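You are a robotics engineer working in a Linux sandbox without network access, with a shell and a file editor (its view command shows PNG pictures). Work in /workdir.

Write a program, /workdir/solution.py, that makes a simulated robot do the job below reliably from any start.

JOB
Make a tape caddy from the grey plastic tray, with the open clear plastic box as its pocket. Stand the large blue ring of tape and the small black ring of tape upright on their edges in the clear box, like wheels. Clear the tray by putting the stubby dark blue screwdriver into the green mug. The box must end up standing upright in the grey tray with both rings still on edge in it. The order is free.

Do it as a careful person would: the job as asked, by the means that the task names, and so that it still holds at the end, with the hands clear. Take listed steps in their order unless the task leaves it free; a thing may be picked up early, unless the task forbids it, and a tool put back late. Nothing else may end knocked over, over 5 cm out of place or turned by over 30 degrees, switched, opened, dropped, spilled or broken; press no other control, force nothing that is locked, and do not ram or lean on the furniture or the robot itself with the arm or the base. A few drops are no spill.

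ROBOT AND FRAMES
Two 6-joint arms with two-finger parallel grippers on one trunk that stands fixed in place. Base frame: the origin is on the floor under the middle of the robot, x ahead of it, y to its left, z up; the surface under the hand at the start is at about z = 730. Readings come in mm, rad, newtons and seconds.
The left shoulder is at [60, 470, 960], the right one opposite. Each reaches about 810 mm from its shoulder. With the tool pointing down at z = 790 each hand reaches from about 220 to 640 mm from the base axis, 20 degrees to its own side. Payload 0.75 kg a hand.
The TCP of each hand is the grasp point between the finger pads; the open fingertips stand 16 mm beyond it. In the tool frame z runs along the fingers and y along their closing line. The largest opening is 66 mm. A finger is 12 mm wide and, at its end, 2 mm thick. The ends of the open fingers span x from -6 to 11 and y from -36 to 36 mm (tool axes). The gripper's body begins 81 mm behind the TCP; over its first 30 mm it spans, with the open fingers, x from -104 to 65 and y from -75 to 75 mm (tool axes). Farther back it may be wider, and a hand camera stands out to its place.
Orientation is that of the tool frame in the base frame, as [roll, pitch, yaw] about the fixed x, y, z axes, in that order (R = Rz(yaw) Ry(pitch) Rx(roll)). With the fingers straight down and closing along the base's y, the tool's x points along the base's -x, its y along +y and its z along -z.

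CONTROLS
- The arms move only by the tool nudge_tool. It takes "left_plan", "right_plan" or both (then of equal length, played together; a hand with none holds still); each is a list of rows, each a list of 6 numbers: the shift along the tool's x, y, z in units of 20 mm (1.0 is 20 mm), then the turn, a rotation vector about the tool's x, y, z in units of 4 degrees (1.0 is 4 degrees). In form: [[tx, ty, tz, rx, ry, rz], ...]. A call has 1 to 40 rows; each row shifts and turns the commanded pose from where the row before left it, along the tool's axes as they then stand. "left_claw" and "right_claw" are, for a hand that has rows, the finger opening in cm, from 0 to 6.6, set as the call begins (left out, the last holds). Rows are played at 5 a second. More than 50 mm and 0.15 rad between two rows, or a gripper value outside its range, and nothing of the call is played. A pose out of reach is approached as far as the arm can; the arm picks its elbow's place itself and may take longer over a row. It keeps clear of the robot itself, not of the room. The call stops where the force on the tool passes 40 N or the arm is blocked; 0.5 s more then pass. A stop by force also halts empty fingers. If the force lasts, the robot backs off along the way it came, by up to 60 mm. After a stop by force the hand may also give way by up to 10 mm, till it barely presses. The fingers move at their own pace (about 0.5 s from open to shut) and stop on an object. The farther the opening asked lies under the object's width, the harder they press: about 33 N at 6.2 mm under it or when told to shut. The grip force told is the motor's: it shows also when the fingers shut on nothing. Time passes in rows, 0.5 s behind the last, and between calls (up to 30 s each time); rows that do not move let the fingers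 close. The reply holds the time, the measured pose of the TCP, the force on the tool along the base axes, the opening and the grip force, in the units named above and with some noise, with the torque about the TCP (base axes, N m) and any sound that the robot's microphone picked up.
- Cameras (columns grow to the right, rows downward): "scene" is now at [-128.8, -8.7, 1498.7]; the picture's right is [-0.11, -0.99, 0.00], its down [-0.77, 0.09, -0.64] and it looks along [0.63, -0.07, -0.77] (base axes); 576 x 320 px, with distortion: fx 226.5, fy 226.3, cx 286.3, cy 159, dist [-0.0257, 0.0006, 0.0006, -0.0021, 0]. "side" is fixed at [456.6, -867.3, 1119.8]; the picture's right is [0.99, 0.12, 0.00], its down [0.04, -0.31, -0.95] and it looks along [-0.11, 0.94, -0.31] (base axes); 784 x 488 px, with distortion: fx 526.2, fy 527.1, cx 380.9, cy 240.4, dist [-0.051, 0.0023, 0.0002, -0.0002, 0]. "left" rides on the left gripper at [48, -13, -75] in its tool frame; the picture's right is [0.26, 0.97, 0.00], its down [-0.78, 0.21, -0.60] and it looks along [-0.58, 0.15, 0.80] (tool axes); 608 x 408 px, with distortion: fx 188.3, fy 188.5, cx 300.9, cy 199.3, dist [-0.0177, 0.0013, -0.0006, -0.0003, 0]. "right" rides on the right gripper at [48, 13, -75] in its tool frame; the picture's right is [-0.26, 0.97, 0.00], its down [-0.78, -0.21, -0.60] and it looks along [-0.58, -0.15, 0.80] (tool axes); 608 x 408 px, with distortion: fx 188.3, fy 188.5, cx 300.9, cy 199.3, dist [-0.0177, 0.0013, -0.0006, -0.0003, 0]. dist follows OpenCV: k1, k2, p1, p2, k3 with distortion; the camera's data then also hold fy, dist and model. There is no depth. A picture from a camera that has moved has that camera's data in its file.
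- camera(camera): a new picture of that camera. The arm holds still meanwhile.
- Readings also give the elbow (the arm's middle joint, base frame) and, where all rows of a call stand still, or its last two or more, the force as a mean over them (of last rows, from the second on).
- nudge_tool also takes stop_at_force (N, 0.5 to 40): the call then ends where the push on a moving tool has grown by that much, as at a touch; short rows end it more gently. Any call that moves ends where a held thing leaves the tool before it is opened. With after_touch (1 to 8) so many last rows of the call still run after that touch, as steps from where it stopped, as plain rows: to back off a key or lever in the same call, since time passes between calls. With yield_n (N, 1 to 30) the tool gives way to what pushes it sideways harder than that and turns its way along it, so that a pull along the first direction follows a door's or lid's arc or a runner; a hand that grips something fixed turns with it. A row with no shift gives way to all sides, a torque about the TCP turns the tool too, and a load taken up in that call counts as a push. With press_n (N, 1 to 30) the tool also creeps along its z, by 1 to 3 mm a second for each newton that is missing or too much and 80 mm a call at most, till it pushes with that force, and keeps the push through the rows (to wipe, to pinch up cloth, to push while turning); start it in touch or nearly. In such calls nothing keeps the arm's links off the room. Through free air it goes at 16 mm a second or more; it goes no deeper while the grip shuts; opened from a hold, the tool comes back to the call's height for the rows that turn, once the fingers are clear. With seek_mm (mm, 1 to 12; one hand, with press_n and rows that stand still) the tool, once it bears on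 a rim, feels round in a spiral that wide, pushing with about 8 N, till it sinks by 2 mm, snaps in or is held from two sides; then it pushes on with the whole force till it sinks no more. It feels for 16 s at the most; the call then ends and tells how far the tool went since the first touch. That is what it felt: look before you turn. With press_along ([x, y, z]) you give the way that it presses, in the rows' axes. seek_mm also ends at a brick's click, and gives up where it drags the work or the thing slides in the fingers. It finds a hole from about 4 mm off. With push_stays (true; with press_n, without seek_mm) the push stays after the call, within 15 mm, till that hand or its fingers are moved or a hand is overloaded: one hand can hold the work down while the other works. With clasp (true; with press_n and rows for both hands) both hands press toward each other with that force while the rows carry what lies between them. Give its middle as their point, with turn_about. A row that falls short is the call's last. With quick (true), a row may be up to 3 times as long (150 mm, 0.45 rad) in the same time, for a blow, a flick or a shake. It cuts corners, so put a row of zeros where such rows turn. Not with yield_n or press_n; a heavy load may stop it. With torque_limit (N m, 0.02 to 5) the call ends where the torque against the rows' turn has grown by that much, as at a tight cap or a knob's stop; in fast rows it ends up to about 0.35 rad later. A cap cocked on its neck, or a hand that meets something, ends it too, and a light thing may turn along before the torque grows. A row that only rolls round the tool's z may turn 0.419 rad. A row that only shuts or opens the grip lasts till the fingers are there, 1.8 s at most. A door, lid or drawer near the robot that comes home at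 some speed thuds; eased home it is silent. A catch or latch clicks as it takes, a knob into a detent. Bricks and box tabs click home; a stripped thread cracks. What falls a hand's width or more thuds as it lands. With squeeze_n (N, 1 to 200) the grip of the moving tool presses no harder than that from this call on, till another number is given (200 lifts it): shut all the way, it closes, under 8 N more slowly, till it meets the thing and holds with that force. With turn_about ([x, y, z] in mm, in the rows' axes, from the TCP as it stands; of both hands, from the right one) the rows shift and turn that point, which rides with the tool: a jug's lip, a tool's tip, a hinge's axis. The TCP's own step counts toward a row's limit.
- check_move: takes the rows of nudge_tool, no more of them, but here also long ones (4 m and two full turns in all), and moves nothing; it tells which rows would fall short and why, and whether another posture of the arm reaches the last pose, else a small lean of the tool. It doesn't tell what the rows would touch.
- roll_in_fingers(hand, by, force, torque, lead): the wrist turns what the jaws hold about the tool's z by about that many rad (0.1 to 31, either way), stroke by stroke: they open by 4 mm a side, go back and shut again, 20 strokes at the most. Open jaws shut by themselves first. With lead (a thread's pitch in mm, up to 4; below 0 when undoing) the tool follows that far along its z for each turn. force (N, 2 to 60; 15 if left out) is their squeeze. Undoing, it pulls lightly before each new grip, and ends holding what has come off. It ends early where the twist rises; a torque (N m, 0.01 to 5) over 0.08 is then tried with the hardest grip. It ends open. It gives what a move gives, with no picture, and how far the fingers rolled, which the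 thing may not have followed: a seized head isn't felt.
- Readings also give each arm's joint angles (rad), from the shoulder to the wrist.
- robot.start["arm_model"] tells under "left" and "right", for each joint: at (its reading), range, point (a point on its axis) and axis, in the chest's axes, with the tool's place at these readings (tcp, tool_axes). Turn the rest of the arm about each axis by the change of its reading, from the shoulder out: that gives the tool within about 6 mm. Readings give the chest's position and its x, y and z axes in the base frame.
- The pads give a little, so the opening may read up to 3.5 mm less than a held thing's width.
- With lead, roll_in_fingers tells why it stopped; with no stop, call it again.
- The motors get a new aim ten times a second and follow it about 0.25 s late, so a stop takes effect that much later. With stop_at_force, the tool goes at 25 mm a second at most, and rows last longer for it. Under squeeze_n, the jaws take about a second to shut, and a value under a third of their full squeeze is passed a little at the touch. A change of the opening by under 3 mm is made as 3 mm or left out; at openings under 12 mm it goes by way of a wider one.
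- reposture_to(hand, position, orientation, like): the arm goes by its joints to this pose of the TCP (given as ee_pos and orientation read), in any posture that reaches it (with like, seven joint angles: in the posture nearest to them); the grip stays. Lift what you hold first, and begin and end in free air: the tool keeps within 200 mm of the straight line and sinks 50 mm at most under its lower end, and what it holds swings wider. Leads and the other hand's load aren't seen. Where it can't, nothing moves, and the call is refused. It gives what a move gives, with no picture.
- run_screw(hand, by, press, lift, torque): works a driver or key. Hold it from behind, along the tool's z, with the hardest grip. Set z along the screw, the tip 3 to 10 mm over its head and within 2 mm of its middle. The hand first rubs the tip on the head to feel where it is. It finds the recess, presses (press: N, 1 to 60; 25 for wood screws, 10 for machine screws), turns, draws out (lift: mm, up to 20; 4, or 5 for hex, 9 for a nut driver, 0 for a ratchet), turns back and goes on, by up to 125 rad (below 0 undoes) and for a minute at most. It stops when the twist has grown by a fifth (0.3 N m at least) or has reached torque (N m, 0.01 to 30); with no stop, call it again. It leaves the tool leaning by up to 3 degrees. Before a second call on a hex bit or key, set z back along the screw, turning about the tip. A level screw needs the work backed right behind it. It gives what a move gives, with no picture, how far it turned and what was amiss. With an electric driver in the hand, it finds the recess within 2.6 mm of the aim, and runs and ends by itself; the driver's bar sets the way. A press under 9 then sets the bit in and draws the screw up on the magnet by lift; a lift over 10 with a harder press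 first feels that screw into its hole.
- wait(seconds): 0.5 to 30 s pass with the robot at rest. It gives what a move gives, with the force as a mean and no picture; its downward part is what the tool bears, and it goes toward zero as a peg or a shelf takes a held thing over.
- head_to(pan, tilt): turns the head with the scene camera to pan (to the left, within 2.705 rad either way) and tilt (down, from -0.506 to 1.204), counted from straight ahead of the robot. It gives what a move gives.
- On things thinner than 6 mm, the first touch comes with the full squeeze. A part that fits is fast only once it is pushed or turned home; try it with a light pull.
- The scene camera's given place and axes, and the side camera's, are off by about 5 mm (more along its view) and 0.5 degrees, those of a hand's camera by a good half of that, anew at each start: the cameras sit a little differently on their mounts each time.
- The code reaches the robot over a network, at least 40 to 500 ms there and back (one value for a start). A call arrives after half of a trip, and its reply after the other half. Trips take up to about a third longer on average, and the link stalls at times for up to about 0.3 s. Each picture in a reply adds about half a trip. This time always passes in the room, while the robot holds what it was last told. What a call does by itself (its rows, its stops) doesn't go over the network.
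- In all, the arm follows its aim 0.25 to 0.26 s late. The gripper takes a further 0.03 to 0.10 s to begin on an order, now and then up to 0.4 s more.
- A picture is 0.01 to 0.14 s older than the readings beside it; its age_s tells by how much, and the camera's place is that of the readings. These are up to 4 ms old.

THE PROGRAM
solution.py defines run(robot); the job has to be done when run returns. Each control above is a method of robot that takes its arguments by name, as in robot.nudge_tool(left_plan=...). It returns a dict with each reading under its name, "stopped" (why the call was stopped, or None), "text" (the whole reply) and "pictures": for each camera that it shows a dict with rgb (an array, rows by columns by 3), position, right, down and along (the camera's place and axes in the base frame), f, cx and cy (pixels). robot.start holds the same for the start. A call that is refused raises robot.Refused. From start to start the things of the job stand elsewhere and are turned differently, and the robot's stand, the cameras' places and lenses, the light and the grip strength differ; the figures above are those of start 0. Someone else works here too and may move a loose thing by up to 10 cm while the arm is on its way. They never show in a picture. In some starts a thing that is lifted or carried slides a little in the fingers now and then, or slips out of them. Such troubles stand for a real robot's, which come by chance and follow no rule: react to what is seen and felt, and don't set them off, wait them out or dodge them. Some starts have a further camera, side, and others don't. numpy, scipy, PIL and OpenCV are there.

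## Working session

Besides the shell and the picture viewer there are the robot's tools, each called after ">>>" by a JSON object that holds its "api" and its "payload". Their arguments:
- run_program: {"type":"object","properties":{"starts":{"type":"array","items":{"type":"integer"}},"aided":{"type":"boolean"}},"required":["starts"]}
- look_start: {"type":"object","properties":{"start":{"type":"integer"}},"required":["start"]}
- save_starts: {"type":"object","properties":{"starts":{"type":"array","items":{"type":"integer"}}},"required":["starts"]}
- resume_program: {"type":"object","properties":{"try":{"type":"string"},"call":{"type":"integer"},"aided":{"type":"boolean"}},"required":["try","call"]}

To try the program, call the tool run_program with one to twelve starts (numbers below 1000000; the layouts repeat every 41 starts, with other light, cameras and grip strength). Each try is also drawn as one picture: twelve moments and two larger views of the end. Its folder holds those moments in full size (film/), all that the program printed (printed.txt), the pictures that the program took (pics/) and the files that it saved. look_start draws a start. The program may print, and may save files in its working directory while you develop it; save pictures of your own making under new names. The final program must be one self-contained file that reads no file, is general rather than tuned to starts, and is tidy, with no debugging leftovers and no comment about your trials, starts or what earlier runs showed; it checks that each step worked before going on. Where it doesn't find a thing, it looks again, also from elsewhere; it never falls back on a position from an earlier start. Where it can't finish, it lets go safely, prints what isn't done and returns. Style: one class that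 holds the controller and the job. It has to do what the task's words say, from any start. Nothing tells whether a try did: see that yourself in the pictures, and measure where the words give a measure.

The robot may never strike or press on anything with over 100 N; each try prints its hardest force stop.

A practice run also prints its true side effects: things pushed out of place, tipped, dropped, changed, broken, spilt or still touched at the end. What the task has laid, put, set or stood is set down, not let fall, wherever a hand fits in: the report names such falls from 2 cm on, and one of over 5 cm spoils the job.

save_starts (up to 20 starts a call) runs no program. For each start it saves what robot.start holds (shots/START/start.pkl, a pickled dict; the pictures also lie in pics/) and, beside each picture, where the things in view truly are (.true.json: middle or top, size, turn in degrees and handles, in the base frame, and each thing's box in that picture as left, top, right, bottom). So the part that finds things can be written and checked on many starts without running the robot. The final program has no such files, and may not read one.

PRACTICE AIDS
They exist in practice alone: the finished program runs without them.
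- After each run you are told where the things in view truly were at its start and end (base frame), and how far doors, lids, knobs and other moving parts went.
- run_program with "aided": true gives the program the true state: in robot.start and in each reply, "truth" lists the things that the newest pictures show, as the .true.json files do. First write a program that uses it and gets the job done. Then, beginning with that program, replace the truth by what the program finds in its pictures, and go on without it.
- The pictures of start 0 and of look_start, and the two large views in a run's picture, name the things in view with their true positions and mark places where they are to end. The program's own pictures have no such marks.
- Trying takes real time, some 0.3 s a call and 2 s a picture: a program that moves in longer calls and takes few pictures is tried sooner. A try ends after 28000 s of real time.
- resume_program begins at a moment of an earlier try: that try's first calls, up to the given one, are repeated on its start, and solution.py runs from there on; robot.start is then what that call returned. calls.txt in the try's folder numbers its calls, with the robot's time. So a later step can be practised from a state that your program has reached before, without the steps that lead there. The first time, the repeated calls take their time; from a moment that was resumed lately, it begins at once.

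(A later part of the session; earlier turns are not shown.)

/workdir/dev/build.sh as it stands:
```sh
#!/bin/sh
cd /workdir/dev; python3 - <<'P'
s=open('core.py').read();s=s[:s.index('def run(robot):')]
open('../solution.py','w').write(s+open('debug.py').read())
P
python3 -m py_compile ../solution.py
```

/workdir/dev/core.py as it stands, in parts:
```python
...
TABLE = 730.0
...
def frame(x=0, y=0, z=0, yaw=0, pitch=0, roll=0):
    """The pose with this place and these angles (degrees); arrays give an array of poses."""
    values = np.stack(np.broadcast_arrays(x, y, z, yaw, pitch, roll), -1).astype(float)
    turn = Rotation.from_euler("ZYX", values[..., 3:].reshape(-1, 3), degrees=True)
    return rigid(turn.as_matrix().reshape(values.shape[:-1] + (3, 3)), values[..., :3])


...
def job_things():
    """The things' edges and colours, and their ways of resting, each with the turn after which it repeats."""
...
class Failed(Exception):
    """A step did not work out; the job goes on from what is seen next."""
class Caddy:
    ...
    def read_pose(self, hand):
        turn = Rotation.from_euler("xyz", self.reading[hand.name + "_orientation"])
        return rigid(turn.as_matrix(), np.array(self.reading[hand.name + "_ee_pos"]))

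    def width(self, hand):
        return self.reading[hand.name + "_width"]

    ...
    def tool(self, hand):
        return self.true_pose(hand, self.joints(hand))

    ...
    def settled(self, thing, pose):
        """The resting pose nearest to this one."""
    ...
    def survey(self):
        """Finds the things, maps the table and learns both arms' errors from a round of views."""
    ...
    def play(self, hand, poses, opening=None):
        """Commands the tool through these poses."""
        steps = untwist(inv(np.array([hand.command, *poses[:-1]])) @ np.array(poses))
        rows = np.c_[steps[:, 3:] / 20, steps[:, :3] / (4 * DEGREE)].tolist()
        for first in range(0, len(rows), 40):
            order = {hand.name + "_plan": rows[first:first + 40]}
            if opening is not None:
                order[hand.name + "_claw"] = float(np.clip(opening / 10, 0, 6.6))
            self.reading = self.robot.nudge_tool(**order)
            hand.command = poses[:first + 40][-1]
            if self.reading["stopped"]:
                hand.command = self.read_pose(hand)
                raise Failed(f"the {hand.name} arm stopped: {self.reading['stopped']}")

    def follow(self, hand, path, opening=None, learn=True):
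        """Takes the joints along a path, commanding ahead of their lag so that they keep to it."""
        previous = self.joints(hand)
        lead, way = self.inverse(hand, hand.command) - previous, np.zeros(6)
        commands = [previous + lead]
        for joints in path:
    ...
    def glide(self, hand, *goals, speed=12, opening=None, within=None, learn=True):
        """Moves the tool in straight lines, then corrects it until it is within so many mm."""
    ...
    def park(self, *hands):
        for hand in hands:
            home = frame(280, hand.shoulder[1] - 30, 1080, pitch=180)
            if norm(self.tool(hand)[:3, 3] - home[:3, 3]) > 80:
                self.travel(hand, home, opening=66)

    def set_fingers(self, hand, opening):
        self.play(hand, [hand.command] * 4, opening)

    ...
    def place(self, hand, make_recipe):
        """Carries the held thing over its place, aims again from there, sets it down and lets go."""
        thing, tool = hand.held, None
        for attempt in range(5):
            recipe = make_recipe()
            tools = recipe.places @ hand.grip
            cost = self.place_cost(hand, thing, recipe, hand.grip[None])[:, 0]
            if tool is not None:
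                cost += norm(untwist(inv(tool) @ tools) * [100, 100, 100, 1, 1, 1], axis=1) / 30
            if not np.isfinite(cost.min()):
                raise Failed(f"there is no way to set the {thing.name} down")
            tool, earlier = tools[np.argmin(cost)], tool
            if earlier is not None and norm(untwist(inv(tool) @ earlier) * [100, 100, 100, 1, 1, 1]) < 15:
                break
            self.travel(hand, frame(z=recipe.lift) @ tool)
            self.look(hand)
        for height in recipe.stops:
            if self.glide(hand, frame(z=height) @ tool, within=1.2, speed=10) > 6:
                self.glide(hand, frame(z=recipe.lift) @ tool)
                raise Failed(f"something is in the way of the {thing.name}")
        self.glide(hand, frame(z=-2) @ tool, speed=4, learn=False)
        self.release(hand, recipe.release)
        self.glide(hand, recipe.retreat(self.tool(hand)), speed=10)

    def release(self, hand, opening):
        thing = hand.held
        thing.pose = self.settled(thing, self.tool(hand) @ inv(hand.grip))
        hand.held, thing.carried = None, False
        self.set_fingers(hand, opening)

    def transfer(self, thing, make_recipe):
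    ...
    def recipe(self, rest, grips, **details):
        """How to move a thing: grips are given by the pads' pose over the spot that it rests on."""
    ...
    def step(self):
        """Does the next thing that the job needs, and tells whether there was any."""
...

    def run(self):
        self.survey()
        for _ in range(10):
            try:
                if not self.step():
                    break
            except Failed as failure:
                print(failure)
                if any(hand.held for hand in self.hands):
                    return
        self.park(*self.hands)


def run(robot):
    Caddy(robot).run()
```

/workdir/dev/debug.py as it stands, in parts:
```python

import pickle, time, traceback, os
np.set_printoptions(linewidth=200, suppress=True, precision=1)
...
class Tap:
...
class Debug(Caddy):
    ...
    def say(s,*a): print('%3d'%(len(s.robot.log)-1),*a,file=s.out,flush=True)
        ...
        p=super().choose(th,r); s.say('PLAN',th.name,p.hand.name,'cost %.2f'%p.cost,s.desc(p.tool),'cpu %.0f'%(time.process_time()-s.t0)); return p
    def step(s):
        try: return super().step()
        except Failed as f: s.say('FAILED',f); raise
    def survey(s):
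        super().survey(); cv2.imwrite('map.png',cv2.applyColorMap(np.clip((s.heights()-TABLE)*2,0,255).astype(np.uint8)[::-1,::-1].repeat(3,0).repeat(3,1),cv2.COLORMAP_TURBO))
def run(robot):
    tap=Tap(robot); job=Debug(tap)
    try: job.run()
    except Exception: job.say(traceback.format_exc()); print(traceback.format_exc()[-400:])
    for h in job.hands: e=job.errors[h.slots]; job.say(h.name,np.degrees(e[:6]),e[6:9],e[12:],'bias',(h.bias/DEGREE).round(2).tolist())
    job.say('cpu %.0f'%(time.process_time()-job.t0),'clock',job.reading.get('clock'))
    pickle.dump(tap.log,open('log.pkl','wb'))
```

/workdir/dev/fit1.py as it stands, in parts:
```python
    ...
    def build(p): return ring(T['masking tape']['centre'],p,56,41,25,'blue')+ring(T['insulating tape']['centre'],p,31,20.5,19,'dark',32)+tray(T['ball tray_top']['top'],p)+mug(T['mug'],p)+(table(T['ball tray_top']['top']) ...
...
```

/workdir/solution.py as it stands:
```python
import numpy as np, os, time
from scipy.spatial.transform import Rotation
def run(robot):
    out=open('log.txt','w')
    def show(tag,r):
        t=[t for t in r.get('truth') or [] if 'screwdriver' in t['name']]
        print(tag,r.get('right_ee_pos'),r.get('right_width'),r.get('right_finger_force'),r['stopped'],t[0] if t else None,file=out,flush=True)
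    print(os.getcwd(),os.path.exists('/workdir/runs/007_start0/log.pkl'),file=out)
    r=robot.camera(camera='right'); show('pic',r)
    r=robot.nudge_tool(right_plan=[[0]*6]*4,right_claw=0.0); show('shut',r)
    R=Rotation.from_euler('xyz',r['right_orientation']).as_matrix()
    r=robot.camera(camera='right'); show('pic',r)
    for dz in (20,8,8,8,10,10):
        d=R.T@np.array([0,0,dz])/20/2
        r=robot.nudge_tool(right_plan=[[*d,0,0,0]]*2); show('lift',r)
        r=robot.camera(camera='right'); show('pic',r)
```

```bash
cd /workdir/dev; python3 - <<'P'
s=open('core.py').read()
s=s.replace('''            self.reading = self.robot.nudge_tool(**order)
            hand.command = poses[:first + 40][-1]
            if self.reading["stopped"]:
                hand.command = self.read_pose(hand)
                raise Failed(f"the {hand.name} arm stopped: {self.reading['stopped']}")
''','''            try:
                self.reading = self.robot.nudge_tool(**order)
            except self.robot.Refused as refusal:
                raise Failed(f"a move of the {hand.name} arm was refused: {refusal}")
            hand.command = poses[:first + 40][-1]
            if self.reading["stopped"]:
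                hand.command = self.read_pose(hand)
                if hand.held and "left the tool" in self.reading["stopped"] and self.width(hand) < 4:
                    raise Failed(f"the {self.unload(hand).name} slipped out of the fingers")
                raise Failed(f"the {hand.name} arm stopped: {self.reading['stopped']}")
''')
s=s.replace('''    def release(self, hand, opening):
        thing = hand.held
        thing.pose = self.settled(thing, self.tool(hand) @ inv(hand.grip))
        hand.held, thing.carried = None, False
        self.set_fingers(hand, opening)
''','''    def unload(self, hand):
        """Notes that the held thing now rests below the hand."""
        thing = hand.held
        thing.pose = self.settled(thing, self.tool(hand) @ inv(hand.grip))
        hand.held, thing.carried = None, False
        return thing
''')
s=s.replace('''        self.release(hand, recipe.release)
''','''        self.unload(hand)
        self.set_fingers(hand, recipe.release)
''')
s=s.replace('''    def run(self):
        self.survey()
        for _ in range(10):
            try:
                if not self.step():
                    break
            except Failed as failure:
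                print(failure)
                if any(hand.held for hand in self.hands):
                    return
        self.park(*self.hands)
''','''    def recover(self):
        """Frees the hands after a step that failed."""
        for hand in self.hands:
            if self.tool(hand)[2, 3] < TABLE + 130:
                self.glide(hand, frame(z=60) @ self.tool(hand))

    def work(self):
        for _ in range(16):
            try:
                if not self.step():
                    break
            except Failed as failure:
                print(failure)
                if any(hand.held for hand in self.hands):
                    return
                self.recover()
        self.park(*self.hands)

    def run(self):
        self.survey()
        self.work()
''')
open('core.py','w').write(s)
d=open('debug.py').read()
d=d.replace("import pickle, time, traceback, os","import pickle, time, traceback, os, zlib")
d=d.replace('''    def step(s):
        try: return super().step()
''','''    def step(s):
        n=len(s.robot.log)-1
        open('ck%03d.pkl'%n,'wb').write(zlib.compress(pickle.dumps((n,{k:v for k,v in s.__dict__.items() if k not in ('robot','out','view','fits','items')})),1))
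        if STEPS[0]<=0: return False
        STEPS[0]-=1; s.say('STEP')
        try: return super().step()
''')
d=d.replace('''    tap=Tap(robot); job=Debug(tap)
    try: job.run()
''','''    tap=Tap(robot)
    if RESUME:
        n,state=pickle.loads(zlib.decompress(open(RESUME,'rb').read())); job=Debug.__new__(Debug); job.__dict__.update(state)
        tap.log+=[('old',{},{})]*n; job.robot=tap; job.out=open('log.txt','w'); job.t0=time.process_time(); job.fits=[]; job.items=[]
        for old,new in zip(job.things,job_things()): old.__dict__.update(vars(new))
    else: job=Debug(tap)
    try: job.work() if RESUME else job.run()
''')
open('debug.py','w').write(d)
open('build.sh','w').write('''#!/bin/sh
# usage: build.sh [steps] [checkpoint]
cd /workdir/dev; python3 - "$@" <<'P'
import sys,os
a=sys.argv[1:]
s=open('core.py').read();s=s[:s.index('def run(robot):')]
open('../solution.py','w').write(s+'STEPS=[%s]; RESUME=%r\\n'%(a[0] if a else 99, os.path.join('/workdir/runs',a[1]) if len(a)>1 else None)+open('debug.py').read())
P
python3 -m py_compile ../solution.py
''')
P
./build.sh; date
```

```text
  File "<stdin>", line 90
    open('build.sh','w').write('''#!/bin/sh
                               ^
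SyntaxError: unterminated triple-quoted string literal (detected at line 96)
bash: unexpected EOF while looking for matching `''
```

>>> {"api": "run_program", "payload": {"starts": [0,1], "aided": true}}

```text
start 0: the program ran to its end; ended at 14 s after 15 calls; force stops 0; side effects: none; picture: runs/009_start0/film.png
truly, at the start (base frame, mm): masking tape middle [373.0, -71.0, 742.0], turned -7.0 degrees; spares box top [298.0, -250.0, 734.0], turned 57.0 degrees; insulating tape middle [502.0, -343.0, 739.0], turned -41.0 degrees; stubby screwdriver middle [610.0, -200.0, 750.0], turned 180.0 degrees; mug middle [494.0, 270.0, 777.0], turned -113.0 degrees; spares box middle [298.0, -250.0, 760.0], turned 57.0 degrees; ball tray top [610.0, -200.0, 734.0], turned -90.0 degrees; sponge middle [545.0, 80.0, 746.0]; ball tube cap middle [660.0, 20.0, 868.0], turned 180.0 degrees; ball tube middle [660.0, 20.0, 797.0], turned 180.0 degrees
truly, at the end (base frame, mm): masking tape middle [373.0, -71.0, 742.0], turned -7.0 degrees; spares box top [298.0, -250.0, 734.0], turned 57.0 degrees; insulating tape middle [502.0, -343.0, 739.0], turned -41.0 degrees; stubby screwdriver middle [610.0, -200.0, 750.0], turned 180.0 degrees; mug middle [494.0, 270.0, 777.0], turned -113.0 degrees; spares box middle [298.0, -250.0, 760.0], turned 57.0 degrees; ball tray top [610.0, -200.0, 734.0], turned -90.0 degrees; sponge middle [545.0, 80.0, 746.0]; ball tube cap middle [660.0, 20.0, 868.0], turned 180.0 degrees; ball tube middle [660.0, 20.0, 797.0], turned 180.0 degrees

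start 1: the program ran to its end; ended at 13 s after 15 calls; force stops 0; side effects: none; picture: runs/009_start1/film.png
truly, at the start (base frame, mm): masking tape middle [466.0, -44.0, 742.0], turned -12.0 degrees; spares box top [472.0, -245.0, 734.0], turned 89.0 degrees; insulating tape middle [545.0, -378.0, 739.0], turned 6.0 degrees; stubby screwdriver middle [660.0, -200.0, 750.0], turned 180.0 degrees; mug middle [493.0, 242.0, 777.0], turned -153.0 degrees; spares box middle [472.0, -245.0, 760.0], turned 89.0 degrees; ball tray top [660.0, -200.0, 734.0], turned -90.0 degrees; sponge middle [595.0, 80.0, 746.0]; ball tube cap middle [710.0, 20.0, 868.0], turned 180.0 degrees; ball tube middle [710.0, 20.0, 797.0], turned 180.0 degrees
truly, at the end (base frame, mm): masking tape middle [466.0, -44.0, 742.0], turned -12.0 degrees; spares box top [472.0, -245.0, 734.0], turned 89.0 degrees; insulating tape middle [545.0, -378.0, 739.0], turned 6.0 degrees; stubby screwdriver middle [660.0, -200.0, 750.0], turned 180.0 degrees; mug middle [493.0, 242.0, 777.0], turned -153.0 degrees; spares box middle [472.0, -245.0, 760.0], turned 89.0 degrees; ball tray top [660.0, -200.0, 734.0], turned -90.0 degrees; sponge middle [595.0, 80.0, 746.0]; ball tube cap middle [710.0, 20.0, 868.0], turned 180.0 degrees; ball tube middle [710.0, 20.0, 797.0], turned 180.0 degrees
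```

```bash
cd /workdir; ls runs; for r in runs/009*; do echo $r; sed -n '/STEP/,$p' $r/log.txt | cut -c1-210; done
```

```text
003_start0
004_start0
004_start1
004_start3
004_start8
005_start7
006_start0
007_start0
008_start0
009_start0
009_start1
runs/009_start0
runs/009_start1
```

```bash
cd /workdir/dev; git status >/dev/null 2>&1 || git init -q .; python3 - <<'EOF'
s=open('core.py').read()
def rep(a,b):
    global s
    assert s.count(a)==1,(s.count(a),a)
    s=s.replace(a,b)
rep('''            self.reading = self.robot.nudge_tool(**order)
            hand.command = poses[:first + 40][-1]
            if self.reading["stopped"]:
                hand.command = self.read_pose(hand)
                raise Failed(f"the {hand.name} arm stopped: {self.reading['stopped']}")
''','''            try:
                self.reading = self.robot.nudge_tool(**order)
            except self.robot.Refused as refusal:
                raise Failed(f"a move of the {hand.name} arm was refused: {refusal}")
            hand.command = poses[:first + 40][-1]
            if self.reading["stopped"]:
                hand.command = self.read_pose(hand)
                if hand.held and "left the tool" in self.reading["stopped"] and self.width(hand) < 4:
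                    raise Failed(f"the {self.unload(hand).name} slipped out of the fingers")
                raise Failed(f"the {hand.name} arm stopped: {self.reading['stopped']}")
''')
rep('''    def release(self, hand, opening):
        thing = hand.held
        thing.pose = self.settled(thing, self.tool(hand) @ inv(hand.grip))
        hand.held, thing.carried = None, False
        self.set_fingers(hand, opening)
''','''    def unload(self, hand):
        """Notes that the held thing now rests below the hand."""
        thing = hand.held
        thing.pose = self.settled(thing, self.tool(hand) @ inv(hand.grip))
        hand.held, thing.carried = None, False
        return thing
''')
rep('''        self.release(hand, recipe.release)
''','''        self.unload(hand)
        self.set_fingers(hand, recipe.release)
''')
rep('''    def run(self):
        self.survey()
        for _ in range(10):
            try:
                if not self.step():
                    break
            except Failed as failure:
                print(failure)
                if any(hand.held for hand in self.hands):
                    return
        self.park(*self.hands)
''','''    def recover(self):
        """Frees the hands after a step that failed."""
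        for hand in self.hands:
            if self.tool(hand)[2, 3] < TABLE + 130:
                self.glide(hand, frame(z=60) @ self.tool(hand))

    def work(self):
        for _ in range(16):
            try:
                if not self.step():
                    break
            except Failed as failure:
                print(failure)
                if any(hand.held for hand in self.hands):
                    return
                self.recover()
        self.park(*self.hands)

    def run(self):
        self.survey()
        self.work()
''')
open('core.py','w').write(s)
s=open('debug.py').read()
rep("import pickle, time, traceback, os","import pickle, time, traceback, os, zlib")
rep('''    def step(s):
        try: return super().step()
''','''    def step(s):
        n=len(s.robot.log)-1
        open('ck%03d.pkl'%n,'wb').write(zlib.compress(pickle.dumps((n,{k:v for k,v in s.__dict__.items() if k not in ('robot','out','view','fits','items')})),1))
        if STEPS[0]<=0: return False
        STEPS[0]-=1; s.say('STEP')
        try: return super().step()
''')
rep('''    tap=Tap(robot); job=Debug(tap)
    try: job.run()
''','''    tap=Tap(robot)
    if RESUME:
        n,state=pickle.loads(zlib.decompress(open(RESUME,'rb').read())); job=Debug.__new__(Debug); job.__dict__.update(state)
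        tap.log+=[('old',{},{})]*n; job.robot=tap; job.out=open('log.txt','w'); job.t0=time.process_time(); job.fits=[]; job.items=[]
        for old,new in zip(job.things,job_things()): old.__dict__.update(vars(new))
    else: job=Debug(tap)
    try: job.work() if RESUME else job.run()
''')
open('debug.py','w').write(s)
EOF
cat > build.py <<'EOF'
# usage: build.py [steps] [checkpoint]
import sys,os,py_compile
a=sys.argv[1:]
s=open('/workdir/dev/core.py').read();s=s[:s.index('def run(robot):')]
open('/workdir/solution.py','w').write(s+'STEPS=[%s]; RESUME=%r\n'%(a[0] if a else 99, os.path.join('/workdir/runs',a[1]) if len(a)>1 else None)+open('/workdir/dev/debug.py').read())
py_compile.compile('/workdir/solution.py',doraise=True); print('built',a)
EOF
cat > ed.py <<'EOF'
class Ed:
    def __init__(s,p='/workdir/dev/core.py'): s.p=p; s.s=open(p).read()
    def rep(s,a,b):
        assert s.s.count(a)==1,(s.s.count(a),a)
        s.s=s.s.replace(a,b)
    def between(s,a,b,new):
        i=s.s.index(a); j=s.s.index(b,i+1); assert s.s.count(a)==1,a
        s.s=s.s[:i]+new+s.s[j:]
    def save(s): open(s.p,'w').write(s.s)
EOF
rm -f build.sh; python3 build.py; git add core.py debug.py >/dev/null; git -c user.name=me -c user.email=a@b commit -qm draft
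```

```text
built []
bash: git: command not found
bash: git: command not found
bash: git: command not found
```

>>> {"api": "run_program", "payload": {"starts": [0,1], "aided": true}}

```text
start 0: the program ran to its end; ended at 473 s after 189 calls; force stops 0; side effects: none; picture: runs/010_start0/film.png
truly, at the start (base frame, mm): masking tape middle [373.0, -71.0, 742.0], turned -7.0 degrees; spares box top [298.0, -250.0, 734.0], turned 57.0 degrees; insulating tape middle [502.0, -343.0, 739.0], turned -41.0 degrees; stubby screwdriver middle [610.0, -200.0, 750.0], turned 180.0 degrees; mug middle [494.0, 270.0, 777.0], turned -113.0 degrees; spares box middle [298.0, -250.0, 760.0], turned 57.0 degrees; ball tray top [610.0, -200.0, 734.0], turned -90.0 degrees; sponge middle [545.0, 80.0, 746.0]; ball tube cap middle [660.0, 20.0, 868.0], turned 180.0 degrees; ball tube middle [660.0, 20.0, 797.0], turned 180.0 degrees
truly, at the end (base frame, mm): masking tape middle [616.0, -185.0, 792.0], turned -5.0 degrees; spares box top [620.0, -195.0, 738.0], turned 175.0 degrees; insulating tape middle [609.0, -213.0, 769.0], turned -6.0 degrees; stubby screwdriver middle [501.0, 297.0, 783.0], turned 99.0 degrees; mug middle [488.0, 275.0, 777.0], turned -123.0 degrees; spares box middle [620.0, -195.0, 764.0], turned 175.0 degrees; ball tray top [610.0, -201.0, 734.0], turned -90.0 degrees; lid middle [350.0, -500.0, 748.0], turned 180.0 degrees
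truly, parts that move: space bar slides from 0 (shut) to 1 (open) mm: -0 at the start, -0 to -0 on the way, -0 at the end

start 1: the program ran to its end; ended at 455 s after 184 calls; force stops 0; side effects: none; picture: runs/010_start1/film.png
truly, at the start (base frame, mm): masking tape middle [466.0, -44.0, 742.0], turned -12.0 degrees; spares box top [472.0, -245.0, 734.0], turned 89.0 degrees; insulating tape middle [545.0, -378.0, 739.0], turned 6.0 degrees; stubby screwdriver middle [660.0, -200.0, 750.0], turned 180.0 degrees; mug middle [493.0, 242.0, 777.0], turned -153.0 degrees; spares box middle [472.0, -245.0, 760.0], turned 89.0 degrees; ball tray top [660.0, -200.0, 734.0], turned -90.0 degrees; sponge middle [595.0, 80.0, 746.0]; ball tube cap middle [710.0, 20.0, 868.0], turned 180.0 degrees; ball tube middle [710.0, 20.0, 797.0], turned 180.0 degrees
truly, at the end (base frame, mm): masking tape middle [659.0, -189.0, 792.0], turned -176.0 degrees; spares box top [657.0, -204.0, 738.0], turned -178.0 degrees; insulating tape middle [663.0, -214.0, 769.0], turned 3.0 degrees; stubby screwdriver middle [516.0, 257.0, 784.0], turned 86.0 degrees; mug middle [494.0, 242.0, 777.0], turned -152.0 degrees; spares box middle [657.0, -204.0, 764.0], turned -178.0 degrees; ball tray top [659.0, -202.0, 734.0], turned -90.0 degrees; lid middle [400.0, -500.0, 748.0], turned 180.0 degrees
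truly, parts that move: top pedestal drawer slides from 0 (shut) to 455 (open) mm: 0 at the start, 0 to 0 on the way, 0 at the end
```

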